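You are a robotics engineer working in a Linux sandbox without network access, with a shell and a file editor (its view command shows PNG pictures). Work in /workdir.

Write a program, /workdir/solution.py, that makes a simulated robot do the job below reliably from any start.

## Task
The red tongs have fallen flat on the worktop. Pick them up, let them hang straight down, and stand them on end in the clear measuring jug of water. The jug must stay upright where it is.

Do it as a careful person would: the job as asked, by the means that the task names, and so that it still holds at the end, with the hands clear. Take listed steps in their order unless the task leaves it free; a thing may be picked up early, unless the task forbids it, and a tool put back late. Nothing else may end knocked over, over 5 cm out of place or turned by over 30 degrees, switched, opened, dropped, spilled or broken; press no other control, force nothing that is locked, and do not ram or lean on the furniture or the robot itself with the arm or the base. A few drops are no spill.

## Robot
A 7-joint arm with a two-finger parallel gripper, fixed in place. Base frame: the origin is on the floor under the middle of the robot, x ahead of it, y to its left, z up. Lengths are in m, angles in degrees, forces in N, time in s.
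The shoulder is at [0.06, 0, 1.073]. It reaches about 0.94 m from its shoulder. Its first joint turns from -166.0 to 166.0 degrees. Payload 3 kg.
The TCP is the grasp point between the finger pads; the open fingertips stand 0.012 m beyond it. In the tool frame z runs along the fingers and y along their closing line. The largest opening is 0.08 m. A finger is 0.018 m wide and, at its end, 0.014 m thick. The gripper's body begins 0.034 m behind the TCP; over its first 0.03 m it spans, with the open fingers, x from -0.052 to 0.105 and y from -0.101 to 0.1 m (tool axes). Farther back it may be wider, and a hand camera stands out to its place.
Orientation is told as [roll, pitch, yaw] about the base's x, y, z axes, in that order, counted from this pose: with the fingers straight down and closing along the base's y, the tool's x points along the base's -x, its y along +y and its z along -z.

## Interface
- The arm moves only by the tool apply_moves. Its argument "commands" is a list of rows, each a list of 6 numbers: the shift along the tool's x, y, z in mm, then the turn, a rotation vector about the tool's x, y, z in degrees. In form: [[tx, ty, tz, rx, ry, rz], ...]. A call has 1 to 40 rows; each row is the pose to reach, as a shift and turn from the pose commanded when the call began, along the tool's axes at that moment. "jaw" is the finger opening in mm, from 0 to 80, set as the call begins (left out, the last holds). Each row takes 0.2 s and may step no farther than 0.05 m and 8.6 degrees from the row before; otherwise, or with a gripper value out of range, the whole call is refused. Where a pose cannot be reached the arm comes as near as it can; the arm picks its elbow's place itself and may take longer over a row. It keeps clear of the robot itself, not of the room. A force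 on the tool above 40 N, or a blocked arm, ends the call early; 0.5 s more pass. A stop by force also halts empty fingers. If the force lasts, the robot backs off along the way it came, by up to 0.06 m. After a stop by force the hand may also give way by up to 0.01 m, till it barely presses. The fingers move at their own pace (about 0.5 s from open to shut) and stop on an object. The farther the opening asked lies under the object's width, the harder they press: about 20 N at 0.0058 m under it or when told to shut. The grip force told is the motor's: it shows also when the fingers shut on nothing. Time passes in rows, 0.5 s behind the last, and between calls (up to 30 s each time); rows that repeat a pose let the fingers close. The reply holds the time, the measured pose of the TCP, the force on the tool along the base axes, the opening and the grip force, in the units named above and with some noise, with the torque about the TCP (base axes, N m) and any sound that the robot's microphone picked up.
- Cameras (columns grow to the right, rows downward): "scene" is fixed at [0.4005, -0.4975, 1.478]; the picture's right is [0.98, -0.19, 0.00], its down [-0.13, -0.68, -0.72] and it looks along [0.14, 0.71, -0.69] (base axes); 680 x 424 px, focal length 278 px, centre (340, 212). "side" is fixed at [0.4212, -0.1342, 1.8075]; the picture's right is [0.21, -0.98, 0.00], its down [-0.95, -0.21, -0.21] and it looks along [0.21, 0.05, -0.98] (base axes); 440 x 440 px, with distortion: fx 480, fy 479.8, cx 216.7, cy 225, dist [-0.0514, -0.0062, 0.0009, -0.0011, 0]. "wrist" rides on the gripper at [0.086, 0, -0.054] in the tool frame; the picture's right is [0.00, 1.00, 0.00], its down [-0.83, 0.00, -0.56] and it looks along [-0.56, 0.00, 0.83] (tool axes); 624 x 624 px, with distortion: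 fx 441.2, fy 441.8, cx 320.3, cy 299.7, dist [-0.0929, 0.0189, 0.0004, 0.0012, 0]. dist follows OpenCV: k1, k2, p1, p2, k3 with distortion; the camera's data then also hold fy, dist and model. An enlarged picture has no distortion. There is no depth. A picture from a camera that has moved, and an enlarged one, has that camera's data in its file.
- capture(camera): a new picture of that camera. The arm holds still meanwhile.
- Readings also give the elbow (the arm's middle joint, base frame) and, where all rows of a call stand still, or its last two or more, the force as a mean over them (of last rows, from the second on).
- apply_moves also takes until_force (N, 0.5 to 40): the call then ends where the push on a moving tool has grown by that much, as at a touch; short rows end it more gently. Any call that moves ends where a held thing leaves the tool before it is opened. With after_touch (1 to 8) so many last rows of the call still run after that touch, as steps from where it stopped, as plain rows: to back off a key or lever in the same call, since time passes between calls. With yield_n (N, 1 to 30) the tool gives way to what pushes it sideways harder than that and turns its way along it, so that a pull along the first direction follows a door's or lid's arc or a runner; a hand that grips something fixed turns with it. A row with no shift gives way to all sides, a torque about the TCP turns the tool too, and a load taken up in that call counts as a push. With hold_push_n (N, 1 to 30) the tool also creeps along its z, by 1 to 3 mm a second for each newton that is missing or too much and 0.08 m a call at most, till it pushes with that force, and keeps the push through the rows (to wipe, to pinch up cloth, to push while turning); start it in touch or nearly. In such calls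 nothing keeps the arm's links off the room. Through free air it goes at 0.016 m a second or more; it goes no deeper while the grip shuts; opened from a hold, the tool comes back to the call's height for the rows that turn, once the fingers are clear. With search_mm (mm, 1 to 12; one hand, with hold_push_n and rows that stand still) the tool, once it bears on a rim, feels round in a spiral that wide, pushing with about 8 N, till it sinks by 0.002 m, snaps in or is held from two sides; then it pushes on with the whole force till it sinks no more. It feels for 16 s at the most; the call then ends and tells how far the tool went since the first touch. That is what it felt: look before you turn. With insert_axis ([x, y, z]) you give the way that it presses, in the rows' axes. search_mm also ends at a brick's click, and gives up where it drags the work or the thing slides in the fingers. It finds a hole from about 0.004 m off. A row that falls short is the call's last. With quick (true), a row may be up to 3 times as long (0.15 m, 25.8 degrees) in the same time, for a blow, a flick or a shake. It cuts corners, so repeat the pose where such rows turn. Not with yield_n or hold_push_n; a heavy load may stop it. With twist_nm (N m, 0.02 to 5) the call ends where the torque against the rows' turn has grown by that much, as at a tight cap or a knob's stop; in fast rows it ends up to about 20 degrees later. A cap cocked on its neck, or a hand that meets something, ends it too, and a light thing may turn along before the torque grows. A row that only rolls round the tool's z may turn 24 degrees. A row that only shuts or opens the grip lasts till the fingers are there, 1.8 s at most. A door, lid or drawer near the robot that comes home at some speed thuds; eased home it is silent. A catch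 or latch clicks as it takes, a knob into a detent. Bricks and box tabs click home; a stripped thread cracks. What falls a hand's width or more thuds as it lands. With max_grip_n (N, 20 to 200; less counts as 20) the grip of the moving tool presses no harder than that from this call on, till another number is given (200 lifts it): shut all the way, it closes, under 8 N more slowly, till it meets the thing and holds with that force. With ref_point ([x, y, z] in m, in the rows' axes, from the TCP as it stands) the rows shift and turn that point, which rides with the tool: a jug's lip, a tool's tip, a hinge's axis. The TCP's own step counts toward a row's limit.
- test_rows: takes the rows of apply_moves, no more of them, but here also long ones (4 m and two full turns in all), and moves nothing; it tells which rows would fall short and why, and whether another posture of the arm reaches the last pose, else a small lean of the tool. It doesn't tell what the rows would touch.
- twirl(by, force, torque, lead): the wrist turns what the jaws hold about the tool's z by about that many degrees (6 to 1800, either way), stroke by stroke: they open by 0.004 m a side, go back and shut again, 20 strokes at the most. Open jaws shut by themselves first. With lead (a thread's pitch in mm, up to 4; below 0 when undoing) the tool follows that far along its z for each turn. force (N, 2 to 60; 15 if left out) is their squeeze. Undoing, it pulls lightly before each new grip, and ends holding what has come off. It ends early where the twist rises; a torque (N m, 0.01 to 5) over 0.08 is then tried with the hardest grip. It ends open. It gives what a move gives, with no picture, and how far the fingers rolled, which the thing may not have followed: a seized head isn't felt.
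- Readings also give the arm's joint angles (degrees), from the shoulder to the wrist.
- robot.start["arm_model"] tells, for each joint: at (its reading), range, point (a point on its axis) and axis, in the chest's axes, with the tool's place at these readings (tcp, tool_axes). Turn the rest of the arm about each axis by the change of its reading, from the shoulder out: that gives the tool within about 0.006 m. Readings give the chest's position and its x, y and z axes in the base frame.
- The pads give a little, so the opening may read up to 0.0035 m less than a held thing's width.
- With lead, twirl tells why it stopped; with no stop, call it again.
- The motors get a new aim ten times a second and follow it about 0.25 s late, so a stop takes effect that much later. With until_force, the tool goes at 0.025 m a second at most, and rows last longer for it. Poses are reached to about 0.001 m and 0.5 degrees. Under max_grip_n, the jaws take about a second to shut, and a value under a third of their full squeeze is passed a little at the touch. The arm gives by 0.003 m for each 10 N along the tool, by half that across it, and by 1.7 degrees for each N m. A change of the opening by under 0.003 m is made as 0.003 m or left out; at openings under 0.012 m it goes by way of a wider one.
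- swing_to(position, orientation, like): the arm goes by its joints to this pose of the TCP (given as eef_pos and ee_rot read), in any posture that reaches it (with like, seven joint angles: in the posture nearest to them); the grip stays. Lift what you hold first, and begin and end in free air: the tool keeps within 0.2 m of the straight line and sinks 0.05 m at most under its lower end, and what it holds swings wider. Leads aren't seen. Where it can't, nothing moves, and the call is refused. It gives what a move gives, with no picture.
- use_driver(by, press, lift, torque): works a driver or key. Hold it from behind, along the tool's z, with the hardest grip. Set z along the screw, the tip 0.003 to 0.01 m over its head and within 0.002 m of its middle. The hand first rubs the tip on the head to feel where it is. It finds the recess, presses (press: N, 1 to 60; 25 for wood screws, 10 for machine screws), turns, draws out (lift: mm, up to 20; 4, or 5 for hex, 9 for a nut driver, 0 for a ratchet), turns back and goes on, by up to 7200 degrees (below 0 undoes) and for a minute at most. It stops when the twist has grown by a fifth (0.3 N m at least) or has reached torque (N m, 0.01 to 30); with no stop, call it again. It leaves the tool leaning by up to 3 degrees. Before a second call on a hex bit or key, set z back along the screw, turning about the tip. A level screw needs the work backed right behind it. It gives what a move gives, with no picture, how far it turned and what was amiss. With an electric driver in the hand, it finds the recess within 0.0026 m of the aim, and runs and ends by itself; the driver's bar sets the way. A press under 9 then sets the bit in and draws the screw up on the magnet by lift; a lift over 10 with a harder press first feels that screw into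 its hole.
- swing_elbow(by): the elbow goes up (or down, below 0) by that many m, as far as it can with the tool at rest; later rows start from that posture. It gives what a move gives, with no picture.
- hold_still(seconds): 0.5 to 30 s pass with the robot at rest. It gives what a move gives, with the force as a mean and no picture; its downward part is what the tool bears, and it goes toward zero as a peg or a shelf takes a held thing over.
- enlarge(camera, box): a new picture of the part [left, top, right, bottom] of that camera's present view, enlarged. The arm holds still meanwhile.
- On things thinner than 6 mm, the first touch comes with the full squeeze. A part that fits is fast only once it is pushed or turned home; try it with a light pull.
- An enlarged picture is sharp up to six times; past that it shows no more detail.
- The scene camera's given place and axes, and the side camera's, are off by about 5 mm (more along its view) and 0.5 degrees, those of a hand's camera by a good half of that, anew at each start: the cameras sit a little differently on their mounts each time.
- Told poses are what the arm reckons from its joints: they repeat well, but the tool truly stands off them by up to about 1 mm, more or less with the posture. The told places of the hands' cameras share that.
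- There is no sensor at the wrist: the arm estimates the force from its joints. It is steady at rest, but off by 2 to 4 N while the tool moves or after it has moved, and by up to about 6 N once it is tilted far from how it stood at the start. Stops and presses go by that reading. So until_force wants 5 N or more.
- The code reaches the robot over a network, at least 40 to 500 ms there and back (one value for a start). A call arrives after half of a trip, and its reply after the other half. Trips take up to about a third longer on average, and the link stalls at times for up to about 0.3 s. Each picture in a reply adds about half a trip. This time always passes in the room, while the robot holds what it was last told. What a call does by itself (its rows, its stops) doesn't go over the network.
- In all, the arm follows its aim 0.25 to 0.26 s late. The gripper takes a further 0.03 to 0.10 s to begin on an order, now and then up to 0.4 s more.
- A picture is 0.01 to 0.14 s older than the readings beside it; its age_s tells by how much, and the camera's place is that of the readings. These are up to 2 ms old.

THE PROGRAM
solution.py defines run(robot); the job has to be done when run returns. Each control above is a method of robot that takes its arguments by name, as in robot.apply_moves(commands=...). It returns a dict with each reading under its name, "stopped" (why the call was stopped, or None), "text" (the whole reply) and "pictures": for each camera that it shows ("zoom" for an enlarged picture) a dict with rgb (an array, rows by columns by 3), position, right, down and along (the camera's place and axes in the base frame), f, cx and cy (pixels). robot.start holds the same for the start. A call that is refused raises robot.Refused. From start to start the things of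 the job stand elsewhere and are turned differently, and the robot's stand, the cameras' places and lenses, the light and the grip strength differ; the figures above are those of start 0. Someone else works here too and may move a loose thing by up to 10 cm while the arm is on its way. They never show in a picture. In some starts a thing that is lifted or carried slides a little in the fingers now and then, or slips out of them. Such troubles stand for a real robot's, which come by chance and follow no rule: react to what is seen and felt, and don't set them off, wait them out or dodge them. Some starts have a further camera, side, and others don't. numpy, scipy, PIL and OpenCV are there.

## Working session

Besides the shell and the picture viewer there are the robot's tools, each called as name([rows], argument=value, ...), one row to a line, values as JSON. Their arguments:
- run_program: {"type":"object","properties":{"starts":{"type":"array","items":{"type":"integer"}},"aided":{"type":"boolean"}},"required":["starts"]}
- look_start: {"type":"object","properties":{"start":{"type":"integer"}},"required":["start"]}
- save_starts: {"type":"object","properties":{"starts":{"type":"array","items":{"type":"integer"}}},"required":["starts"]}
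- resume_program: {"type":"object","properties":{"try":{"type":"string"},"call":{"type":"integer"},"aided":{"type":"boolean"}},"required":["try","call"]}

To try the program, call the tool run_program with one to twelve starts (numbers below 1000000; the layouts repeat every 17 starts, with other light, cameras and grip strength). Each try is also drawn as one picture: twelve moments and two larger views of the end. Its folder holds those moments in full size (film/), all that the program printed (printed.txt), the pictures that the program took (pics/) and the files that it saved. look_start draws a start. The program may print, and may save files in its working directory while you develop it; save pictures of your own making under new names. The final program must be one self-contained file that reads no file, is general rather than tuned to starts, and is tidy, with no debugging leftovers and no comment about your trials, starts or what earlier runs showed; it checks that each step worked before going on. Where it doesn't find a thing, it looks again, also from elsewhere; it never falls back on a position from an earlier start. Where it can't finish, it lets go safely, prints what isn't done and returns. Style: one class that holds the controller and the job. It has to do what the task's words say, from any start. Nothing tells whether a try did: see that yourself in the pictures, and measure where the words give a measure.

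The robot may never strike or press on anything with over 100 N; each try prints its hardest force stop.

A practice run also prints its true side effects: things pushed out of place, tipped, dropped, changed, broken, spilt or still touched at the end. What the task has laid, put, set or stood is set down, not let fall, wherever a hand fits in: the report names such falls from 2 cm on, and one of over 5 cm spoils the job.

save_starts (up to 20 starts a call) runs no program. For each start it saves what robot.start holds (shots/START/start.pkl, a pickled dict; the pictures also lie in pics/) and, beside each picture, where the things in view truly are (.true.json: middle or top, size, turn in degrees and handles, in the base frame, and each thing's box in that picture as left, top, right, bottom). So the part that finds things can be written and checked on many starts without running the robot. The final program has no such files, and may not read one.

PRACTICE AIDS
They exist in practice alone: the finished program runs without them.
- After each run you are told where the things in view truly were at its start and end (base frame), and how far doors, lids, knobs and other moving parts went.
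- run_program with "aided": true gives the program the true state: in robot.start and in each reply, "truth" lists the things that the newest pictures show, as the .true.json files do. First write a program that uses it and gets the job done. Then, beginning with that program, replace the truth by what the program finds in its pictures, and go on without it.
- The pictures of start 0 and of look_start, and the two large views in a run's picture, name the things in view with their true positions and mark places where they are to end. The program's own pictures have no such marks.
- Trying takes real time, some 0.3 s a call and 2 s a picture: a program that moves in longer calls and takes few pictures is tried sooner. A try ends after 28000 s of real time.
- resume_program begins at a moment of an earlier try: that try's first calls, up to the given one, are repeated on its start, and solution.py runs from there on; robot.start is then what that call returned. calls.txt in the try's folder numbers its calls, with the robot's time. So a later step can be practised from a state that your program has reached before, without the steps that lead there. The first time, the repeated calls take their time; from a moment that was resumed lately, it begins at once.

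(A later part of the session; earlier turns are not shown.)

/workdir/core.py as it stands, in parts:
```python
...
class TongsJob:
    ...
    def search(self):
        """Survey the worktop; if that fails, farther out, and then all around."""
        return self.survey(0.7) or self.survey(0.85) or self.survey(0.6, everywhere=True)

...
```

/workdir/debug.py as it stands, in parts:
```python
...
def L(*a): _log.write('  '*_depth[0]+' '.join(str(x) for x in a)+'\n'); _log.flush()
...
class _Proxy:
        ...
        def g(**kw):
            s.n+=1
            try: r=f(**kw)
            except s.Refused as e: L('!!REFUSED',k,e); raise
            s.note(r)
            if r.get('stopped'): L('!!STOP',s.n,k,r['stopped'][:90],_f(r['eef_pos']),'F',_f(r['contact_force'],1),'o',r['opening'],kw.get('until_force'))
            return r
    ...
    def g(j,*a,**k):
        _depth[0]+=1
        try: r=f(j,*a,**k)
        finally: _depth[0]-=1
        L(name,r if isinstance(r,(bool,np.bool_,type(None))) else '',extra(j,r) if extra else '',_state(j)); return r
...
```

```bash
cd /workdir; grep -v '^ *fit\|jug?\|tongs_stayed' runs/037_start230/log.txt | cut -c1-220 | sed -n 5,70p; grep -h '^ *pinch' runs/03[5-7]_start*/log.txt | awk '{print $4,$5}' | sort | uniq -c
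```

```text
shift_tongs None  #48 t92 o62.2 g0 p[0.756 0.199 0.922] q[-28 63 19 73]
back_off None  #49 t94 o62.3 g0 p[0.765 0.205 0.989] q[-28 51 18 75]
find_tongs True h[0.7959 0.1273 0.9145] e1[-0.52 0.86 0.01] e3z1.00 yaw121.2 #57 t109 o62.3 g0 p[0.625 0.299 1.288] q[-5 104 -1 -180]
  reach_down True  #70 t133 o56.3 g0 p[0.785 0.144 0.926] q[3 76 -2 -109]
  pinch #72 t137 o18.9 g13 p[0.785 0.144 0.926] q[3 76 -2 -109]
  !!STOP 73 apply_moves stopped in row 11: the held thing left the tool; the commanded pose is now the measured on [0.759 0.188 1.070] F [-0.5 0.3 -0.5] o 0.0155 None
raise_tongs False  #73 t140 o15.5 g41 p[0.759 0.188 1.070] q[5 71 -3 -104]
lay_down None  #74 t147 o15.3 g40 p[0.785 0.144 0.926] q[5 76 -3 -108]
back_off None  #76 t151 o55.3 g0 p[0.785 0.144 0.996] q[5 72 -4 -108]
find_tongs True h[0.7934 0.1294 0.9161] e1[-0.51 0.86 0.01] e3z1.00 yaw120.5 #84 t163 o55.3 g0 p[0.617 0.296 1.288] q[-1 106 -0 -180]
  reach_down True  #97 t187 o55.3 g0 p[0.783 0.145 0.926] q[4 77 -3 -107]
  pinch #99 t191 o19.3 g14 p[0.783 0.145 0.926] q[4 77 -3 -107]
  !!STOP 100 apply_moves stopped in row 11: the held thing left the tool; the commanded pose is now the measured on [0.760 0.183 1.061] F [-0.3 1.0 0.5] o 0.0175 None
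raise_tongs False  #100 t194 o17.5 g0 p[0.760 0.183 1.061] q[6 72 -4 -104]
back_off None  #102 t197 o55.4 g0 p[0.760 0.183 1.130] q[6 61 -4 -104]
find_tongs True h[0.7961 0.1225 0.9158] e1[-0.50 0.86 0.01] e3z1.00 yaw120.2 #110 t207 o55.4 g0 p[0.617 0.296 1.289] q[6 106 1 -181]
  reach_down True  #123 t231 o55.4 g0 p[0.786 0.139 0.927] q[1 77 -1 -109]
  pinch #125 t235 o19.2 g14 p[0.786 0.139 0.927] q[1 77 -1 -109]
  !!STOP 126 apply_moves stopped in row 13: the held thing left the tool; the commanded pose is now the measured on [0.751 0.200 1.091] F [0.3 1.0 0.6] o 0.0176 None
raise_tongs False  #126 t238 o17.6 g0 p[0.751 0.200 1.091] q[3 70 -2 -103]
back_off None  #128 t242 o55.6 g0 p[0.750 0.200 1.161] q[4 57 -2 -103]
find_tongs True h[0.7983 0.1101 0.9151] e1[-0.47 0.88 0.01] e3z1.00 yaw118.1 #136 t252 o55.6 g0 p[0.621 0.292 1.288] q[-1 106 -0 -180]
  reach_down True  #149 t276 o55.6 g0 p[0.788 0.127 0.925] q[2 76 -2 -107]
  pinch #151 t279 o19.0 g13 p[0.788 0.127 0.926] q[2 76 -2 -107]
  !!STOP 152 apply_moves stopped in row 8: the held thing left the tool; the commanded pose is now the measured one [0.776 0.149 1.030] F [-0.2 1.0 0.4] o 0.0175 None
raise_tongs False  #152 t282 o17.5 g0 p[0.776 0.149 1.030] q[3 72 -2 -105]
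back_off None  #154 t285 o55.4 g0 p[0.775 0.149 1.099] q[4 63 -2 -105]
find_tongs True h[0.8009 0.1066 0.9155] e1[-0.46 0.89 0.01] e3z1.00 yaw117.6 #162 t295 o55.4 g0 p[0.627 0.284 1.288] q[5 105 1 -181]
  reach_down True  #175 t319 o55.4 g0 p[0.791 0.124 0.925] q[0 75 -0 -108]
  pinch #177 t323 o19.3 g14 p[0.791 0.124 0.925] q[0 75 -0 -108]
  !!STOP 178 apply_moves stopped in row 6: the held thing left the tool; the commanded pose is now the measured one [0.786 0.133 0.993] F [0.3 1.9 -0.2] o 0.0176 None
raise_tongs False  #178 t325 o17.6 g0 p[0.786 0.133 0.993] q[1 73 -0 -107]
back_off None  #180 t328 o55.6 g0 p[0.786 0.133 1.063] q[1 66 -1 -107]
find_tongs True h[0.8003 0.1044 0.9149] e1[-0.45 0.89 0.01] e3z1.00 yaw116.6 #188 t339 o55.6 g0 p[0.631 0.283 1.288] q[7 104 1 -180]
  reach_down True  #201 t363 o55.6 g0 p[0.790 0.121 0.925] q[1 76 -1 -107]
  !!STOP 203 apply_moves stopped in row 4: the held thing left the tool; the commanded pose is now the measured one [0.790 0.121 0.925] F [-0.7 1.1 -0.9] o 0.0192 None
  pinch #203 t367 o19.2 g12 p[0.790 0.121 0.925] q[1 76 -1 -107]
  measure_grip True a61.8 s14.5 off-2.6 y1.0 side-0.3 tips[0.686 0.329 0.908] tilt28.1 #208 t375 o15.4 g44 p[0.740 0.224 1.124] q[4 65 -2 -97]
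raise_tongs True  #208 t375 o15.4 g44 p[0.740 0.224 1.124] q[4 65 -2 -97]
    measure_grip True a62.0 s14.8 off-2.2 y1.1 side-0.3 tips[0.657 0.070 0.930] tilt28.0 #212 t382 o15.4 g44 p[0.772 0.050 1.146] q[9 62 -5 -164]
  bring_near True  #212 t382 o15.4 g44 p[0.772 0.050 1.146] q[9 62 -5 -164]
    measure_grip True a62.1 s14.4 off-3.1 y0.8 side-0.2 tips[0.772 0.050 0.930] tilt0.1 #215 t386 o15.3 g44 p[0.775 0.051 1.176] q[11 95 -6 -174]
  hang_straight True  #215 t386 o15.3 g44 p[0.775 0.051 1.176] q[11 95 -6 -174]
  carry_to True  #216 t390 o15.3 g44 p[0.777 -0.119 1.321] q[6 67 -4 -176]
    measure_grip True a62.0 s14.6 off-2.8 y1.0 side-0.2 tips[0.774 -0.120 1.076] tilt0.1 #218 t391 o15.3 g44 p[0.777 -0.119 1.321] q[6 67 -4 -176]
  over_jug True [0.772 -0.120 0.901] #218 t391 o15.3 g44 p[0.777 -0.119 1.321] q[6 67 -4 -176]
      measure_grip True a62.1 s14.5 off-2.7 y0.8 side-0.2 tips[0.773 -0.120 1.020] tilt0.1 #221 t396 o15.3 g44 p[0.776 -0.120 1.266] q[6 80 -4 -176]
    over_jug True [0.772 -0.118 0.901] #221 t396 o15.3 g44 p[0.776 -0.120 1.266] q[6 80 -4 -176]
    measure_grip True a61.7 s14.6 off-2.9 y0.8 side-0.2 tips[0.758 -0.116 0.925] tilt0.6 #224 t403 o15.4 g44 p[0.759 -0.115 1.171] q[6 99 -4 -176]
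    !!STOP 225 apply_moves stopped in row 12: the force on the tool changed by as much as was asked; the commanded po [0.759 -0.115 1.153] F [0.6 0.7 -0.3] o 0.0153 5
  lower_into_jug True  #225 t407 o15.3 g44 p[0.759 -0.115 1.153] q[6 102 -4 -176]
stand_in_jug True  #225 t407 o15.3 g44 p[0.759 -0.115 1.153] q[6 102 -4 -176]
let_go None  #229 t414 o30.7 g0 p[0.759 -0.115 1.153] q[6 101 -4 -175]
back_off None  #231 t417 o55.7 g0 p[0.725 -0.108 1.214] q[7 103 -2 -176]
find_tongs True h[0.7604 -0.1160 1.1657] e1[0.00 -0.00 -1.00] e3z-0.00 yaw-30.2 #238 t425 o55.7 g0 p[0.656 -0.197 1.288] q[0 107 -0 -180]
      1 o15.2 g27
      1 o18.9 g13
      1 o19.0 g13
      1 o19.2 g12
      2 o19.2 g13
      3 o19.2 g14
      2 o19.3 g12
      1 o19.3 g13
      2 o19.3 g14
      1 o19.4 g13
      1 o19.5 g10
      2 o19.5 g12
      2 o19.5 g13
      1 o19.6 g12
      1 o19.7 g14
      1 o19.8 g10
      1 o19.8 g11
      1 o19.8 g12
      1 o19.8 g13
      1 o19.8 g14
      1 o19.9 g11
      1 o20.0 g12
      1 o20.1 g12
      2 o20.1 g13
      1 o20.2 g11
      1 o20.2 g13
      2 o20.2 g9
      1 o20.3 g12
      2 o20.5 g13
      1 o20.7 g11
      1 o20.7 g12
      1 o20.8 g11
      2 o21.0 g12
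      2 o21.1 g10
      1 o21.1 g11
      2 o21.3 g11
      2 o21.3 g12
      1 o21.4 g10
      1 o21.4 g11
      1 o21.4 g12
      1 o21.5 g11
```

```bash
cd /workdir; cat > pin.py <<'EOF'
import glob,re,sys
rows=[]
for d in sorted(glob.glob('runs/0[2-9]*_start*')):
    b=int(d.split('/')[1][:3])
    if b<int(sys.argv[1]): continue
    try: L=[l.strip() for l in open(d+'/log.txt')]
    except: continue
    for i,l in enumerate(L):
        if l.startswith('pinch #'):
            m=re.search(r'o([\d.]+) g(\d+) p\[(.*?)\]',l)
            res=None;s=''
            for k in L[i+1:i+12]:
                if k.startswith('measure_grip'): s=' '.join(k.split()[2:5])
                if k.startswith('raise_tongs'): res=k.split()[1];break
                if k.startswith('take_up'): break
            if res: rows.append((float(m.group(1)),int(m.group(2)),float(m.group(3).split()[2]),res,s,d[5:]))
import numpy as np
for lo,hi in((14,18),(18,19.15),(19.15,19.35),(19.35,19.6),(19.6,20),(20,20.5),(20.5,21),(21,23)):
    r=[x for x in rows if lo<=x[0]<hi]
    print(lo,hi,len(r),'fail',sum(x[3]!='True' for x in r),[x[5].split('start')[1] for x in r if x[3]!='True'])
for x in sorted(rows):
    if x[0]<19.7 and int(x[5][:3])>=35: print(x)
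EOF
python pin.py 25
```

```text
14 18 1 fail 1 ['215']
18 19.15 2 fail 2 ['230', '230']
19.15 19.35 18 fail 7 ['204', '204', '215', '230', '230', '230', '231']
19.35 19.6 7 fail 1 ['215']
19.6 20 28 fail 6 ['147', '147', '147', '147', '147', '164']
20 20.5 32 fail 5 ['144', '144', '168', '181', '201']
20.5 21 20 fail 3 ['152', '158', '158']
21 23 23 fail 1 ['221']
(15.2, 27, 0.925, 'False', '', '036_start215')
(18.9, 13, 0.926, 'False', '', '037_start230')
(19.0, 13, 0.926, 'False', '', '037_start230')
(19.2, 12, 0.925, 'True', 'a61.8 s14.5 off-2.6', '037_start230')
(19.2, 13, 0.926, 'False', '', '035_start204')
(19.2, 13, 0.927, 'False', '', '036_start215')
(19.2, 14, 0.925, 'False', '', '035_start204')
(19.2, 14, 0.925, 'True', 'a60.3 s12.5 off-3.0', '036_start215')
(19.2, 14, 0.927, 'False', '', '037_start230')
(19.3, 12, 0.924, 'True', 'a59.9 s13.5 off-3.5', '036_start213')
(19.3, 12, 0.925, 'True', 'a61.8 s15.4 off-3.5', '037_start231')
(19.3, 13, 0.925, 'False', '', '037_start231')
(19.3, 14, 0.925, 'False', '', '037_start230')
(19.3, 14, 0.926, 'False', '', '037_start230')
(19.4, 13, 0.924, 'True', 'a61.6 s14.4 off-2.8', '037_start227')
(19.5, 10, 0.925, 'True', 'a61.9 s16.4 off-1.5', '035_start204')
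(19.5, 12, 0.926, 'False', '', '036_start215')
(19.5, 12, 0.926, 'True', 'a60.8 s13.5 off-2.1', '036_start215')
(19.5, 13, 0.924, 'True', 'a62.3 s16.3 off-2.3', '035_start204')
(19.5, 13, 0.925, 'True', 'a61.2 s14.4 off-2.2', '036_start215')
(19.6, 12, 0.925, 'True', 'a60.7 s14.4 off-1.8', '036_start214')
```

```bash
cd /workdir; grep -v '^ *fit\|jug?\|tongs_stayed' runs/036_start215/log.txt | cut -c1-200 | grep -n 'pinch\|STOP\|raise_t\|lay_d' ; sed -n 70,76p runs/037_start230/calls.txt | cut -c1-250; ls runs/037_start230 runs/037_start230/pics | head -30
```

```text
4:  pinch #48 t77 o19.2 g13 p[0.752 0.055 0.927] q[0 91 0 -130]
5:  !!STOP 49 apply_moves stopped in row 10: the held thing left the tool; the commanded pose is now the measured on [0.723 0.085 1.059] F [-0.7 0.1 -0.6] o 0.0177 None
6:raise_tongs False  #49 t80 o17.7 g0 p[0.723 0.085 1.059] q[2 91 -1 -127]
10:  pinch #74 t117 o19.2 g14 p[0.758 0.049 0.925] q[2 90 -1 -131]
12:raise_tongs True  #79 t124 o15.8 g39 p[0.675 0.129 1.123] q[6 94 -1 -123]
13:    !!STOP 80 apply_moves stopped in row 2: the held thing left the tool; the commanded pose is now the measured one [0.675 0.129 1.144] F [-0.6 -1.1 -0.8] o 0.0 None
19:  pinch #105 t163 o19.8 g11 p[0.782 0.044 0.926] q[4 81 -3 -134]
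21:raise_tongs True  #110 t170 o15.5 g39 p[0.697 0.120 1.124] q[8 89 -2 -127]
26:    !!STOP 118 apply_moves stopped in row 5: the held thing left the tool; the commanded pose is now the measured one [0.750 0.033 1.258] F [-0.2 2.6 -1.4] o 0.0 None
37:  !!STOP 169 apply_moves stopped in row 4: the held thing left the tool; the commanded pose is now the measured one [0.653 0.049 0.925] F [-0.8 0.2 1.2] o 0.0152 None
38:  pinch #169 t268 o15.2 g27 p[0.653 0.049 0.925] q[1 117 -0 -94]
39:raise_tongs False  #169 t268 o15.2 g27 p[0.653 0.049 0.925] q[1 117 -0 -94]
43:  pinch #194 t306 o19.5 g13 p[0.654 0.047 0.925] q[-4 117 2 -92]
45:raise_tongs True  #199 t314 o15.8 g39 p[0.642 0.160 1.124] q[1 101 0 -80]
46:    !!STOP 201 apply_moves stopped in row 12: the held thing left the tool; the commanded pose is now the measured on [0.715 0.061 1.145] F [-0.2 0.5 1.0] o 0.0 None
52:  pinch #226 t356 o19.5 g12 p[0.830 -0.004 0.926] q[0 63 0 -147]
53:  !!STOP 227 apply_moves stopped in row 11: the held thing left the tool; the commanded pose is now the measured on [0.787 0.025 1.070] F [-1.3 -1.1 -1.6] o 0.0177 None
54:raise_tongs False  #227 t358 o17.7 g0 p[0.787 0.025 1.070] q[1 70 -1 -144]
58:  pinch #252 t396 o19.5 g12 p[0.839 -0.007 0.926] q[2 58 -2 -147]
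60:raise_tongs True  #257 t404 o15.8 g39 p[0.743 0.055 1.123] q[5 78 -2 -142]
71:    !!STOP 274 apply_moves stopped in row 12: the force on the tool changed by as much as was asked; the commanded po [0.596 -0.188 1.154] F [-0.4 1.6 -0.9] o 0.0158 5
70 133.3 s apply_moves
71 135.1 s apply_moves
72 136.9 s apply_moves
73 139.9 s apply_moves
74 147.4 s apply_moves
75 149.2 s apply_moves
76 150.9 s apply_moves
runs/037_start230:
calls.txt
film
film.png
log.txt
pics
printed.txt
solution.py
views.pkl

runs/037_start230/pics:
000_scene.json
000_scene.png
000_side.json
000_side.png
000_wrist.json
000_wrist.png
007_wrist.json
007_wrist.png
011_wrist.json
011_wrist.png
015_wrist.json
015_wrist.png
019_wrist.json
019_wrist.png
027_wrist.json
027_wrist.png
031_wrist.json
031_wrist.png
036_wrist.json
```

run_program(starts=[230,231,215], aided=true)

```text
start 230: the program ran to its end; ended at 225 s after 124 calls; force stops 0; side effects: none; picture: runs/038_start230/film.png
truly, at the start (base frame, m): tongs middle [0.796, 0.29, 0.915], turned -75.0 degrees; measuring jug middle [0.776, -0.133, 0.972], turned -80.0 degrees
truly, at the end (base frame, m): tongs middle [0.766, -0.131, 1.039], turned -94.0 degrees; measuring jug middle [0.776, -0.133, 0.972], turned -79.0 degrees
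truly, parts that move: kitchen scale tare button slides from 0 (shut) to 2 (open) mm: -0 at the start, -0 to -0 on the way, -0 at the end
Done: the tongs stand in the jug.

start 231: the program ran to its end; ended at 334 s after 178 calls; force stops 0; side effects: none; picture: runs/038_start231/film.png
truly, at the start (base frame, m): tongs middle [0.269, 0.476, 0.915], turned -80.0 degrees; measuring jug top [0.602, 0.462, 0.904], turned -127.0 degrees
truly, at the end (base frame, m): tongs middle [0.612, 0.452, 1.039], turned -47.0 degrees; lid middle [0.848, 0.41, 1.167], turned -25.0 degrees; measuring jug middle [0.593, 0.45, 0.972], turned -127.0 degrees; sunflower oil bottle middle [0.848, 0.41, 1.036], turned -25.0 degrees; kitchen scale middle [0.679, 0.156, 0.909], turned -41.0 degrees; air fryer temperature dial middle [0.985, 0.243, 1.13], turned to 0.0 degrees (shut 0.0, open 270.0)
truly, parts that move: kitchen scale tare button slides from 0 (shut) to 2 (open) mm: -0 at the start, -0 to -0 on the way, -0 at the end; air fryer temperature dial turns from 0 (shut) to 270 (open) degrees: 0 at the start, 0 to 0 on the way, 0 at the end; air fryer timer dial turns from 0 (shut) to 270 (open) degrees: 0 at the start, 0 to 0 on the way, 0 at the end; dial turns from 0 (shut) to 355 (open) degrees: 0 at the start, 0 to 0 on the way, 0 at the end
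Done: the tongs stand in the jug.

start 215: the program ran to its end; ended at 206 s after 128 calls; force stops 0; side effects: none; picture: runs/038_start215/film.png
truly, at the start (base frame, m): tongs middle [0.665, 0.122, 0.915], turned 135.0 degrees; measuring jug middle [0.62, -0.183, 0.972], turned 42.0 degrees; kitchen scale tare button middle [0.658, -0.481, 0.919], slid to -0.0 (shut 0.0, open 0.002)
truly, at the end (base frame, m): tongs middle [0.566, -0.19, 1.033], turned -24.0 degrees; measuring jug middle [0.617, -0.182, 0.972], turned 43.0 degrees
truly, parts that move: kitchen scale tare button slides from 0 (shut) to 2 (open) mm: -0 at the start, -0 to -0 on the way, -0 at the end
Done: the tongs stand in the jug.
```

```bash
cd /workdir; python sm.py 038; for s in 230 231 215; do echo $s; grep -v '^ *fit\|jug?\|tongs_stayed' runs/038_start$s/log.txt | sed 's/; the commanded pose.*\[\(.*\)\] F/ [\1] F/' | cut -c1-170 | grep 'pinch\|STOP\|raise_t\|lay_d'; done
```

```text
215 surveyT reach_dF#42 raiseF#42 shift#69 raiseT#98 standT#115 !!JUG | hang ['0.2'] tl 24 seen 24
230 surveyT reach_dF#38 shift#38 !!STOP64(left) shift#64 raiseT#94 standT#111 | hang ['0.1'] tl 0 seen 0
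231 surveyT reach_dF#39 shift#39 shift#67 !!STOP92(left) raiseF#92 !!STOP118(left) raiseF#118 raiseT#148 standT#165 | hang ['0.3'] tl 0 seen 0
230
  !!STOP 64 apply_moves stopped in row 13: the held thing left the tool [0.772 0.166 0.957] F [0.1 2.3 0.2] o 0.0 None
  pinch #89 t167 o19.0 g13 p[0.820 0.127 0.925] q[1 62 -1 -122] T[0.742 0.201 0.915] y129 tl0 z0.9
raise_tongs True  #94 t175 o15.4 g44 p[0.743 0.211 1.124] q[4 66 -2 -114] T[0.706 0.253 1.026] y117 tl61 z0.899
    !!STOP 111 apply_moves stopped in row 12: the force on the tool changed by as much as was asked; the commanded po [0.759 -0.116 1.152] F [-0.1 0.6 0.4] o 0.0153 5
231
  pinch #91 t182 o19.1 g12 p[0.387 0.402 0.925] q[3 133 -1 -108] T[0.282 0.431 0.915] y157 tl0 z0.9
  !!STOP 92 apply_moves stopped in row 6: the held thing left the tool [0.378 0.405 0.989] F [-0.7 0.7 -0.8] o 0.0174 None
raise_tongs False  #92 t184 o17.4 g0 p[0.378 0.405 0.989] q[4 131 -0 -107] T[0.281 0.424 0.915] y160 tl0 z0.9
  pinch #117 t227 o19.1 g11 p[0.387 0.400 0.925] q[1 133 -0 -109] T[0.283 0.430 0.915] y156 tl0 z0.9
  !!STOP 118 apply_moves stopped in row 6: the held thing left the tool [0.375 0.405 0.997] F [-1.1 1.3 0.2] o 0.0178 None
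raise_tongs False  #118 t229 o17.8 g0 p[0.375 0.405 0.997] q[2 131 -0 -107] T[0.282 0.423 0.915] y160 tl0 z0.9
  pinch #143 t273 o19.5 g10 p[0.388 0.400 0.925] q[2 133 -1 -109] T[0.284 0.428 0.915] y157 tl0 z0.9
raise_tongs True  #148 t281 o15.8 g35 p[0.279 0.439 1.123] q[10 124 2 -98] T[0.225 0.459 1.026] y147 tl61 z0.9
    !!STOP 165 apply_moves stopped in row 11: the force on the tool changed by as much as was asked; the commanded po [0.591 0.455 1.152] F [1.0 0.7 0.1] o 0.0155 5
215
raise_tongs False  #42 t69 o56.1 g0 p[0.753 0.055 0.981] q[2 88 -1 -129] T[0.731 0.061 0.915] y145 tl0 z0.9
  pinch #93 t154 o19.5 g11 p[0.817 0.000 0.927] q[3 69 -3 -136] T[0.730 0.068 0.915] y135 tl0 z0.9
raise_tongs True  #98 t161 o15.8 g39 p[0.734 0.078 1.125] q[6 80 -3 -130] T[0.690 0.117 1.025] y125 tl60 z0.9
    !!STOP 115 apply_moves stopped in row 12: the force on the tool changed by as much as was asked; the commanded po [0.596 -0.187 1.155] F [-1.0 2.2 0.5] o 0.0155 5
```

```bash
cd /workdir; cat > pin2.py <<'EOF'
import glob,re,sys,collections
import numpy as np
S=collections.defaultdict(lambda:dict(p=[],firm=0,n=0,g=[]))
for d in sorted(glob.glob('runs/0[1-9]*_start*')):
    try: L=[l.strip() for l in open(d+'/log.txt')]; src=open(d+'/solution.py').read()
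    except: continue
    if '0.0185, 0.025, 17.7, 60.0' not in src: continue
    forced='SCENS' in src
    s=S[int(d.split('start')[1])]; s['n']+=1; s['forced']=forced
    for i,l in enumerate(L):
        if l.startswith('pinch #'):
            m=re.search(r'o([\d.]+) g(\d+) p\[(.*?)\]',l)
            res=None;sv=None
            for k in L[i+1:i+12]:
                if k.startswith('measure_grip True'): sv=float(k.split()[3][1:])
                if k.startswith('raise_tongs'):
                    res=k.split()[1]
                    if res=='True': s['g'].append(int(re.search(r' g(\d+) ',k).group(1)))
                    break
                if k.startswith('take_up'): break
            if res: s['p'].append(f"{m.group(1)}{'+' if res=='True' else 'X'}{'' if sv is None else 's%.0f'%sv}")
        if 'left the tool' in l and re.search(r' o 0.0 ',l) and not forced: s['firm']+=1
rows=[(np.median([float(x[:4]) for x in s['p']]),k,s) for k,s in S.items() if s['p']]
for o,k,s in sorted(rows,key=lambda r:r[0]):
    print(k,'F'*s['firm'],'(forced)' if s['forced'] else '','g',s['g'][:1],' '.join(s['p']))
EOF
python pin2.py | cut -c1-130 | awk '{printf "%s%s", $0, (NR%3?" | ":"\n")}'
```

```text
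135   g [44] 18.9+ | 134   g [40] 19.1+ | 125   g [37] 19.2+
154   g [42] 19.2+ | 159  (forced) g [39] 19.2+s15 | 190  (forced) g [44] 19.2+s12
230 F  g [44] 18.9X 19.3X 19.2X 19.0X 19.3X 19.2+s14 19.0+s15 | 161  (forced) g [43] 19.3+s15 19.3+s15 | 180  (forced) g [41] 19.3+s14
213   g [37] 19.3+s14 | 231   g [35] 19.3X 19.3+s15 19.1X 19.1X 19.5+s15 | 204 F  g [35] 19.2X 19.2X 19.5+s16 19.5+s16
141   g [33] 19.5+ | 215 FFF  g [39] 19.2X 19.2+s12 19.8+s15 15.2X 19.5+s14 19.5X 19.5+s14 19.5+s12 | 162  (forced) g [32] 19.6+s15
163  (forced) g [37] 19.5+s15 19.7+s15 | 164  (forced) g [44] 19.6+s12 19.9X 19.2+s13 | 214   g [41] 19.6+s14
227 F  g [39] 19.4+s14 19.8+s11 | 145   g [30] 19.7+ | 150   g [31] 19.7+
216   g [39] 19.7+s12 | 147 FFFF  g [27] 20.0+ 19.7+ 19.9X 19.7+ 19.8X 19.7+ 19.8X 19.7+ 19.8X 19.8X 19.8+ | 155   g [25] 19.8+
169  (forced) g [45] 19.8+s14 | 207   g [31] 19.8+s15 | 217   g [45] 19.8+s13
225   g [22] 19.8+s14 | 136   g [25] 19.9+ | 171  (forced) g [35] 19.9+s12
123   g [36] 20.0+ | 209   g [29] 20.0+s13 | 201 F  g [42] 20.2X 19.9+s16
126 FF  g [29] 20.1+ 20.1X 20.1X 20.1+ 20.1+ | 132   g [25] 20.1+ | 166  (forced) g [39] 20.1+s14
174  (forced) g [38] 20.1+s14 | 179  (forced) g [38] 20.1+s12 | 181  (forced) g [44] 20.1X 20.1+s12
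206   g [32] 20.1+s10 | 222   g [33] 20.1+s14 | 223   g [43] 20.1+s12
165  (forced) g [33] 20.5+s15 19.8+s13 | 120 F  g [36] 20.0+ 20.5X 20.2X 20.2X 20.2X 20.2+ 20.2+ | 144   g [30] 20.0X 20.4X 20.2+
170  (forced) g [21] 20.2+s14 | 173  (forced) g [31] 20.2+s13 | 185  (forced) g [34] 20.2+s14
202   g [21] 20.2+s12 | 203   g [26] 20.2+s11 | 234   g [28] 20.2+s13
142   g [34] 20.3+ | 168  (forced) g [40] 20.2+s16 20.3X 20.3+s15 | 172  (forced) g [35] 20.3+s13
186  (forced) g [23] 20.3+s11 | 219   g [21] 20.3+s12 | 137   g [36] 20.4+
138   g [34] 20.4+ | 139   g [31] 20.4+ | 143   g [29] 20.4+
149   g [34] 20.4+ | 151   g [40] 20.4+ | 153   g [42] 20.4+
188  (forced) g [35] 20.4+s15 | 146   g [36] 20.5+ | 182  (forced) g [28] 20.5+s13
187  (forced) g [32] 20.5+s12 | 229   g [26] 20.5+s8 | 160  (forced) g [33] 20.7+s13 20.4+s12
167  (forced) g [28] 20.8+s13 20.3+s12 | 124   g [31] 20.6+ | 152   g [30] 20.6X 20.6+
157  (forced) g [28] 20.6+s15 | 121 FFF  g [23] 20.5X 20.9+ 20.7+ 20.7X 20.7+ 20.7+ | 122   g [37] 20.7+
131   g [32] 20.7+ | 191  (forced) g [38] 20.7+s14 | 232   g [31] 20.7+s16
233   g [19] 20.7+s12 | 118   g [35] 20.8+ | 158  (forced) g [22] 21.4+s12 20.8X 20.8X 20.8+s16
212   g [33] 20.8+s14 | 127   g [29] 20.9+ | 176  (forced) g [30] 20.9+s14
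189  (forced) g [28] 20.9+s11 | 128   g [29] 21.0+ | 177  (forced) g [22] 21.0+s12
210   g [25] 21.0+s13 | 226   g [31] 21.0+s13 | 117   g [21] 21.1+
205 F  g [25] 21.1+s13 | 220   g [19] 21.1+s14 | 224   g [28] 21.1+s14
119   g [31] 21.2+ | 178  (forced) g [22] 21.3+s14 21.1+s16 | 108 FFFF  g [19] 21.3+
129   g [22] 21.3X 21.3X 21.6+ | 133   g [24] 21.3+ | 156  (forced) g [22] 21.3+s13
208   g [22] 21.3+s14 | 221 FF  g [29] 21.3+s13 21.3X 20.5+s14 | 235   g [25] 21.3+s12
200   g [18] 21.4+s10 | 211   g [24] 21.4+s13 | 218   g [22] 21.4+s11
228   g [22] 21.5+s12 | 130   g [22] 21.6X 21.6X 21.3+ | 140 F  g [21] 21.6X 21.7+ 21.7+
148  (forced) g [20] 21.7+ 21.7+s14 | 175  (forced) g [21] 21.7+s12 | 183  (forced) g [21] 21.7+s12
184  (forced) g [22] 21.7+s12 | 
```

run_program(starts=[108,120,121,126,129,130,140,144,147,152,158,221], aided=true)

```text
start 108: the program ran to its end; ended at 258 s after 158 calls; force stops 0; side effects: none; picture: runs/039_start108/film.png
truly, at the start (base frame, m): tongs middle [0.726, 0.074, 0.915], turned -156.0 degrees
truly, at the end (base frame, m): tongs middle [0.734, -0.249, 1.039], turned -91.0 degrees; measuring jug middle [0.731, -0.24, 0.972], turned -162.0 degrees
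truly, parts that move: kitchen scale tare button slides from 0 (shut) to 2 (open) mm: -0 at the start, -0 to -0 on the way, -0 at the end
Done: the tongs stand in the jug.

start 120: the program ran to its end; ended at 278 s after 154 calls; force stops 0; side effects: none; picture: runs/039_start120/film.png
truly, at the start (base frame, m): tongs middle [0.158, 0.72, 0.915], turned -45.0 degrees; kitchen scale tare button middle [0.664, 0.125, 0.919], slid to -0.0 (shut 0.0, open 0.002); kitchen scale middle [0.679, 0.226, 0.909], turned -41.0 degrees
truly, at the end (base frame, m): tongs middle [0.615, 0.468, 1.039], turned -55.0 degrees; lid middle [0.849, 0.481, 1.167], turned -25.0 degrees; measuring jug middle [0.624, 0.483, 0.972], turned 26.0 degrees; sunflower oil bottle middle [0.849, 0.481, 1.036], turned -25.0 degrees; kitchen scale middle [0.679, 0.226, 0.909], turned -41.0 degrees; kitchen scale tare button middle [0.664, 0.125, 0.919], slid to -0.0 (shut 0.0, open 0.002)
truly, parts that move: kitchen scale tare button slides from 0 (shut) to 2 (open) mm: -0 at the start, -0 to -0 on the way, -0 at the end; dial turns from 0 (shut) to 355 (open) degrees: 0 at the start, 0 to 0 on the way, 0 at the end
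Done: the tongs stand in the jug.

start 121: the program ran to its end; ended at 530 s after 320 calls; force stops 0; side effects: none; picture: runs/039_start121/film.png
truly, at the start (base frame, m): tongs middle [0.642, 0.253, 0.915], turned -45.0 degrees
truly, at the end (base frame, m): tongs middle [0.692, -0.169, 1.039], turned -86.0 degrees; measuring jug middle [0.685, -0.151, 0.972], turned 154.0 degrees
truly, parts that move: kitchen scale tare button slides from 0 (shut) to 2 (open) mm: -0 at the start, -0 to -0 on the way, -0 at the end; right middle cupboard door turns from 0 (shut) to 108 (open) degrees: 0 at the start, 0 to 0 on the way, 0 at the end
Done: the tongs stand in the jug.

start 126: the program ran to its end; ended at 217 s after 125 calls; force stops 0; side effects: none; picture: runs/039_start126/film.png
truly, at the start (base frame, m): tongs middle [0.725, 0.27, 0.915], turned -89.0 degrees; measuring jug top [0.755, -0.276, 0.904], turned -124.0 degrees; measuring jug middle [0.747, -0.288, 0.972], turned -124.0 degrees
truly, at the end (base frame, m): tongs middle [0.747, -0.285, 1.039], turned -104.0 degrees; measuring jug middle [0.747, -0.288, 0.972], turned -124.0 degrees
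truly, parts that move: kitchen scale tare button slides from 0 (shut) to 2 (open) mm: -0 at the start, -0 to -0 on the way, -0 at the end
Done: the tongs stand in the jug.

start 129: the program ran to its end; ended at 199 s after 126 calls; force stops 0; side effects: none; picture: runs/039_start129/film.png
truly, at the start (base frame, m): tongs middle [0.269, 0.476, 0.915], turned -80.0 degrees; pepper bowl middle [0.385, 0.657, 0.937], turned -45.0 degrees; stock cube middle [0.335, 0.696, 0.923], turned -45.0 degrees; red pepper half middle [0.304, 0.751, 0.934], turned -42.0 degrees; paprika bowl middle [0.381, 0.745, 0.937], turned -45.0 degrees; oil bowl middle [0.467, 0.688, 0.937], turned -45.0 degrees; chopping board middle [0.352, 0.777, 0.909], turned -33.0 degrees; yellow pepper half middle [0.324, 0.818, 0.933], turned -117.0 degrees; tomato middle [0.242, 0.849, 0.941]; spring onion middle [0.257, 0.848, 0.923], turned -117.0 degrees; spring onion middle [0.276, 0.834, 0.922], turned -114.0 degrees; spring onion middle [0.295, 0.832, 0.922], turned -107.0 degrees
truly, at the end (base frame, m): tongs middle [0.605, 0.448, 1.039], turned -32.0 degrees; measuring jug middle [0.593, 0.45, 0.972], turned -127.0 degrees; sunflower oil bottle middle [0.848, 0.41, 1.036], turned -25.0 degrees; kitchen scale middle [0.679, 0.156, 0.909], turned -41.0 degrees
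truly, parts that move: kitchen scale tare button slides from 0 (shut) to 2 (open) mm: -0 at the start, -0 to -0 on the way, -0 at the end; dial turns from 0 (shut) to 355 (open) degrees: 0 at the start, 0 to 0 on the way, 0 at the end
Done: the tongs stand in the jug.

start 130: the program ran to its end; ended at 135 s after 79 calls; force stops 0; side effects: none; picture: runs/039_start130/film.png
truly, at the start (base frame, m): tongs middle [0.665, 0.122, 0.915], turned 135.0 degrees; measuring jug middle [0.62, -0.183, 0.972], turned 42.0 degrees
truly, at the end (base frame, m): tongs middle [0.595, -0.208, 1.039], turned -105.0 degrees; measuring jug middle [0.62, -0.183, 0.972], turned 42.0 degrees
truly, parts that move: kitchen scale tare button slides from 0 (shut) to 2 (open) mm: -0 at the start, -0 to -0 on the way, -0 at the end
Done: the tongs stand in the jug.

start 140: the program ran to its end; ended at 238 s after 159 calls; force stops 0; side effects: none; picture: runs/039_start140/film.png
truly, at the start (base frame, m): tongs middle [0.686, 0.157, 0.915], turned -146.0 degrees
truly, at the end (base frame, m): tongs middle [0.763, -0.179, 1.039], turned -86.0 degrees; measuring jug middle [0.765, -0.18, 0.972], turned -112.0 degrees
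truly, parts that move: kitchen scale tare button slides from 0 (shut) to 2 (open) mm: -0 at the start, -0 to -0 on the way, -0 at the end
Done: the tongs stand in the jug.

start 144: the program ran to its end; ended at 191 s after 106 calls; force stops 0; side effects: none; picture: runs/039_start144/film.png
truly, at the start (base frame, m): tongs middle [0.717, 0.23, 0.915], turned -177.0 degrees; measuring jug top [0.889, -0.268, 0.904], turned 83.0 degrees
truly, at the end (base frame, m): tongs middle [0.873, -0.277, 1.039], turned -94.0 degrees; measuring jug middle [0.891, -0.253, 0.972], turned 83.0 degrees; kitchen scale middle [0.84, -0.52, 0.909], turned -86.0 degrees; lid middle [1.14, -0.46, 1.167], turned -70.0 degrees; kitchen scale tare button middle [0.758, -0.581, 0.919], slid to -0.0 (shut 0.0, open 0.002)
truly, parts that move: kitchen scale tare button slides from 0 (shut) to 2 (open) mm: -0 at the start, -0 to -0 on the way, -0 at the end
Done: the tongs stand in the jug.

start 147: the program ran to its end; ended at 216 s after 142 calls; force stops 0; side effects: none; picture: runs/039_start147/film.png
truly, at the start (base frame, m): tongs middle [0.665, 0.122, 0.915], turned 135.0 degrees; measuring jug middle [0.62, -0.183, 0.972], turned 42.0 degrees; kitchen scale tare button middle [0.658, -0.481, 0.919], slid to -0.0 (shut 0.0, open 0.002); kitchen scale middle [0.74, -0.42, 0.909], turned -86.0 degrees
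truly, at the end (base frame, m): tongs middle [0.599, -0.206, 1.039], turned -109.0 degrees; measuring jug middle [0.62, -0.183, 0.972], turned 42.0 degrees
truly, parts that move: kitchen scale tare button slides from 0 (shut) to 2 (open) mm: -0 at the start, -0 to -0 on the way, -0 at the end
Done: the tongs stand in the jug.

start 152: the program ran to its end; ended at 250 s after 131 calls; force stops 0; side effects: none; picture: runs/039_start152/film.png
truly, at the start (base frame, m): tongs middle [0.621, 0.422, 0.915], turned -87.0 degrees; measuring jug middle [0.686, 0.149, 0.972], turned 75.0 degrees
truly, at the end (base frame, m): tongs middle [0.685, 0.118, 1.039], turned -76.0 degrees; measuring jug middle [0.686, 0.149, 0.972], turned 75.0 degrees
truly, parts that move: kitchen scale tare button slides from 0 (shut) to 2 (open) mm: -0 at the start, -0 to -0 on the way, -0 at the end
Done: the tongs stand in the jug.

start 158: the program ran to its end; ended at 346 s after 213 calls; force stops 0; side effects: none; picture: runs/039_start158/film.png
truly, at the start (base frame, m): tongs middle [0.023, 0.67, 0.915], turned -33.0 degrees
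truly, at the end (base frame, m): tongs middle [0.519, 0.54, 1.039], turned -30.0 degrees; measuring jug middle [0.493, 0.547, 0.972], turned 175.0 degrees; kitchen scale middle [0.608, 0.297, 0.909], turned -41.0 degrees; sunflower oil bottle middle [0.778, 0.552, 1.036], turned -25.0 degrees; kitchen scale tare button middle [0.593, 0.196, 0.919], slid to -0.0 (shut 0.0, open 0.002)
truly, parts that move: kitchen scale tare button slides from 0 (shut) to 2 (open) mm: -0 at the start, -0 to -0 on the way, -0 at the end; dial turns from 0 (shut) to 355 (open) degrees: 0 at the start, 0 to 0 on the way, 0 at the end
Done: the tongs stand in the jug.

start 221: the program ran to its end; ended at 183 s after 108 calls; force stops 0; side effects: none; picture: runs/039_start221/film.png
truly, at the start (base frame, m): tongs middle [0.751, 0.059, 0.915], turned 71.0 degrees; measuring jug top [0.617, -0.287, 0.904], turned 5.0 degrees
truly, at the end (base frame, m): tongs middle [0.608, -0.296, 1.039], turned -120.0 degrees; measuring jug middle [0.631, -0.286, 0.972], turned 5.0 degrees
truly, parts that move: kitchen scale tare button slides from 0 (shut) to 2 (open) mm: -0 at the start, -0 to -0 on the way, -0 at the end
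Done: the tongs stand in the jug.
```

```bash
cd /workdir; python sm.py 039
```

```text
108 surveyT shift#47 !!STOP72(left) raiseF#72 !!STOP98(left) raiseF#98 raiseT#128 standT#145 | hang ['0.6'] tl 0 seen 0
120 surveyT reach_dF#38 shift#38 !!STOP65(force) shift#66 shift#94 raiseT#124 standT#141 | hang ['0.2'] tl 0 seen 0
121 surveyT reach_dF#37 shift#37 shift#65 !!STOP90(left) raiseF#90 raiseT#120 !!STOP122(left) bring_nF#122 standF#122 shift#150 !!STOP175(left) raiseF#175 !!STOP201(left) raiseF#201 raiseT#231 !!STOP233(left) bring_nF#233 standF#233 shift#261 raiseT#290 standT#307 | hang ['0.2'] tl 0 seen 0
126 surveyT reach_dF#38 shift#38 shift#66 raiseT#95 standT#112 | hang ['0.0'] tl 0 seen 1
129 surveyT reach_dF#39 shift#39 shift#67 raiseT#96 standT#113 | hang ['0.4'] tl 0 seen 0
130 surveyT raiseT#49 standT#66 | hang ['1.1'] tl 0 seen 0
140 surveyT shift#48 !!STOP73(left) raiseF#73 !!STOP99(left) raiseF#99 raiseT#129 standT#146 | hang ['0.6'] tl 0 seen 0
144 surveyT shift#46 raiseT#76 standT#93 | hang ['0.2'] tl 0 seen 0
147 surveyT raiseT#53 !!STOP55(left) bring_nF#55 standF#55 shift#83 raiseT#112 standT#129 | hang ['0.3'] tl 0 seen 0
152 surveyT reach_dF#44 shift#44 shift#72 raiseT#101 standT#118 | hang ['0.1'] tl 0 seen 0
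158 surveyT shift#49 reach_dF#67 raiseF#67 shift#94 raiseT#124 !!STOP126(left) bring_nF#126 standF#126 !!STOP153(left) raiseF#153 raiseT#183 standT#200 | hang ['0.2'] tl 0 seen 0
221 surveyT shift#48 raiseT#78 standT#95 | hang ['0.2'] tl 0 seen 0
```

```bash
cd /workdir; grep -v '^ *fit\|jug?' runs/039_start120/log.txt | cut -c1-230 | sed -n 3,30p
```

```text
  plan_shift  along0.08 tz-1.00 to[0.232 0.604 0.915] spin-160 lift0.04 #29 t42 o80.0 g0 p[0.234 0.615 1.288] q[-4 104 -0 -180] T[0.158 0.720 0.915] y-45 tl0 z0.9
    tongs_stayed True h[0.0590 0.7976 0.9138] e1[0.71 -0.70 0.01] e3z1.00 yaw-44.8 #35 t56 o62.1 g0 p[0.114 0.742 1.077] q[-2 63 -1 -49] T[0.158 0.720 0.915] y-45 tl0 z0.9
    tongs_stayed False h[0.0590 0.7976 0.9138] e1[0.71 -0.70 0.01] e3z1.00 yaw-44.8 #38 t63 o62.1 g0 p[0.115 0.741 0.972] q[-1 74 -2 -48] T[0.241 0.758 0.915] y-42 tl0 z0.9
  reach_down False  #38 t63 o62.1 g0 p[0.115 0.741 0.972] q[-1 74 -2 -48] T[0.241 0.758 0.915] y-42 tl0 z0.9
shift_tongs None  #38 t63 o62.1 g0 p[0.115 0.741 0.972] q[-1 74 -2 -48] T[0.241 0.758 0.915] y-42 tl0 z0.9
back_off None  #39 t65 o62.1 g0 p[0.113 0.739 1.042] q[0 69 -2 -48] T[0.241 0.758 0.915] y-42 tl0 z0.9
find_tongs True h[0.1373 0.8320 0.9123] e1[0.75 -0.67 0.03] e3z1.00 yaw-41.8 #47 t77 o62.1 g0 p[0.233 0.614 1.289] q[-1 104 0 -180] T[0.241 0.758 0.915] y-42 tl0 z0.9
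  plan_shift  along0.08 tz-0.94 to[0.110 0.771 0.915] spin-40 lift0.185 #47 t77 o62.1 g0 p[0.233 0.614 1.289] q[-1 104 0 -180] T[0.241 0.758 0.915] y-42 tl0 z0.9
    tongs_stayed True h[0.1378 0.8299 0.9124] e1[0.75 -0.66 0.03] e3z1.00 yaw-41.5 #53 t92 o62.1 g0 p[0.196 0.778 1.086] q[-3 74 1 -58] T[0.241 0.758 0.915] y-42 tl0 z0.9
    tongs_stayed True h[0.1368 0.8311 0.9123] e1[0.75 -0.66 0.03] e3z1.00 yaw-41.5 #56 t98 o62.1 g0 p[0.197 0.777 0.981] q[-1 82 0 -59] T[0.241 0.758 0.915] y-42 tl0 z0.9
    tongs_stayed True h[0.1393 0.8294 0.9124] e1[0.75 -0.66 0.03] e3z1.00 yaw-41.6 #59 t103 o61.9 g0 p[0.196 0.777 0.926] q[-1 83 -0 -58] T[0.241 0.758 0.915] y-42 tl0 z0.9
  reach_down True  #60 t105 o62.1 g0 p[0.198 0.776 0.926] q[-0 83 0 -58] T[0.241 0.758 0.915] y-42 tl0 z0.9
  !!STOP 65 apply_moves stopped in row 18: the force on the tool changed by as much as was asked; the commanded po [0.121 0.691 0.931] F [-0.8 0.3 1.3] o 0.0126 8
shift_tongs None  #66 t124 o61.8 g0 p[0.120 0.691 0.931] q[-14 106 -22 7] T[0.151 0.653 0.915] y-71 tl0 z0.9
back_off None  #67 t126 o61.8 g0 p[0.097 0.674 0.996] q[-13 108 -23 8] T[0.151 0.653 0.915] y-71 tl0 z0.9
find_tongs True h[0.0972 0.7681 0.9168] e1[0.32 -0.95 -0.00] e3z1.00 yaw-71.4 #75 t138 o61.8 g0 p[0.207 0.556 1.288] q[-8 116 -4 -178] T[0.151 0.653 0.915] y-71 tl0 z0.9
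  plan_shift  along0.08 tz-1.00 to[0.247 0.611 0.915] spin-130 lift0.04 #75 t138 o61.8 g0 p[0.207 0.556 1.288] q[-8 116 -4 -178] T[0.151 0.653 0.915] y-71 tl0 z0.9
    tongs_stayed True h[0.0992 0.7663 0.9168] e1[0.32 -0.95 -0.00] e3z1.00 yaw-71.5 #81 t153 o61.8 g0 p[0.124 0.692 1.076] q[-7 82 1 -25] T[0.151 0.653 0.915] y-71 tl0 z0.9
    tongs_stayed True h[0.0990 0.7665 0.9168] e1[0.32 -0.95 -0.00] e3z1.00 yaw-71.5 #84 t160 o61.8 g0 p[0.126 0.690 0.971] q[-5 91 1 -24] T[0.151 0.653 0.915] y-71 tl0 z0.9
    tongs_stayed True h[0.0990 0.7663 0.9168] e1[0.32 -0.95 -0.00] e3z1.00 yaw-71.6 #87 t164 o61.8 g0 p[0.126 0.690 0.916] q[-5 93 1 -24] T[0.151 0.653 0.915] y-71 tl0 z0.9
  reach_down True  #88 t166 o61.8 g0 p[0.126 0.690 0.916] q[-5 93 1 -24] T[0.151 0.653 0.915] y-71 tl0 z0.9
shift_tongs None  #94 t181 o62.6 g0 p[0.174 0.640 0.917] q[-26 103 17 91] T[0.126 0.643 0.915] y159 tl0 z0.9
back_off None  #95 t182 o62.6 g0 p[0.174 0.640 0.987] q[-28 101 13 93] T[0.126 0.643 0.915] y159 tl0 z0.9
find_tongs True h[0.2510 0.6110 0.9141] e1[-0.93 0.36 0.01] e3z1.00 yaw159.0 #104 t197 o62.6 g0 p[0.036 0.578 1.287] q[-9 116 -4 -177] T[0.126 0.643 0.915] y159 tl0 z0.9
    tongs_stayed True h[0.2512 0.6102 0.9141] e1[-0.93 0.36 0.01] e3z1.00 yaw158.8 #110 t208 o56.5 g0 p[0.234 0.618 1.085] q[1 96 -0 -84] T[0.126 0.643 0.915] y159 tl0 z0.9
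    tongs_stayed True h[0.2509 0.6104 0.9141] e1[-0.93 0.36 0.01] e3z1.00 yaw158.8 #113 t215 o56.5 g0 p[0.234 0.618 0.980] q[2 104 -1 -84] T[0.126 0.643 0.915] y159 tl0 z0.9
    tongs_stayed True h[0.2507 0.6104 0.9141] e1[-0.93 0.36 0.01] e3z1.00 yaw158.6 #116 t219 o56.5 g0 p[0.235 0.618 0.925] q[2 106 -2 -84] T[0.126 0.643 0.915] y159 tl0 z0.9
  reach_down True  #117 t220 o56.5 g0 p[0.235 0.618 0.925] q[2 106 -2 -84] T[0.126 0.643 0.915] y159 tl0 z0.9
```

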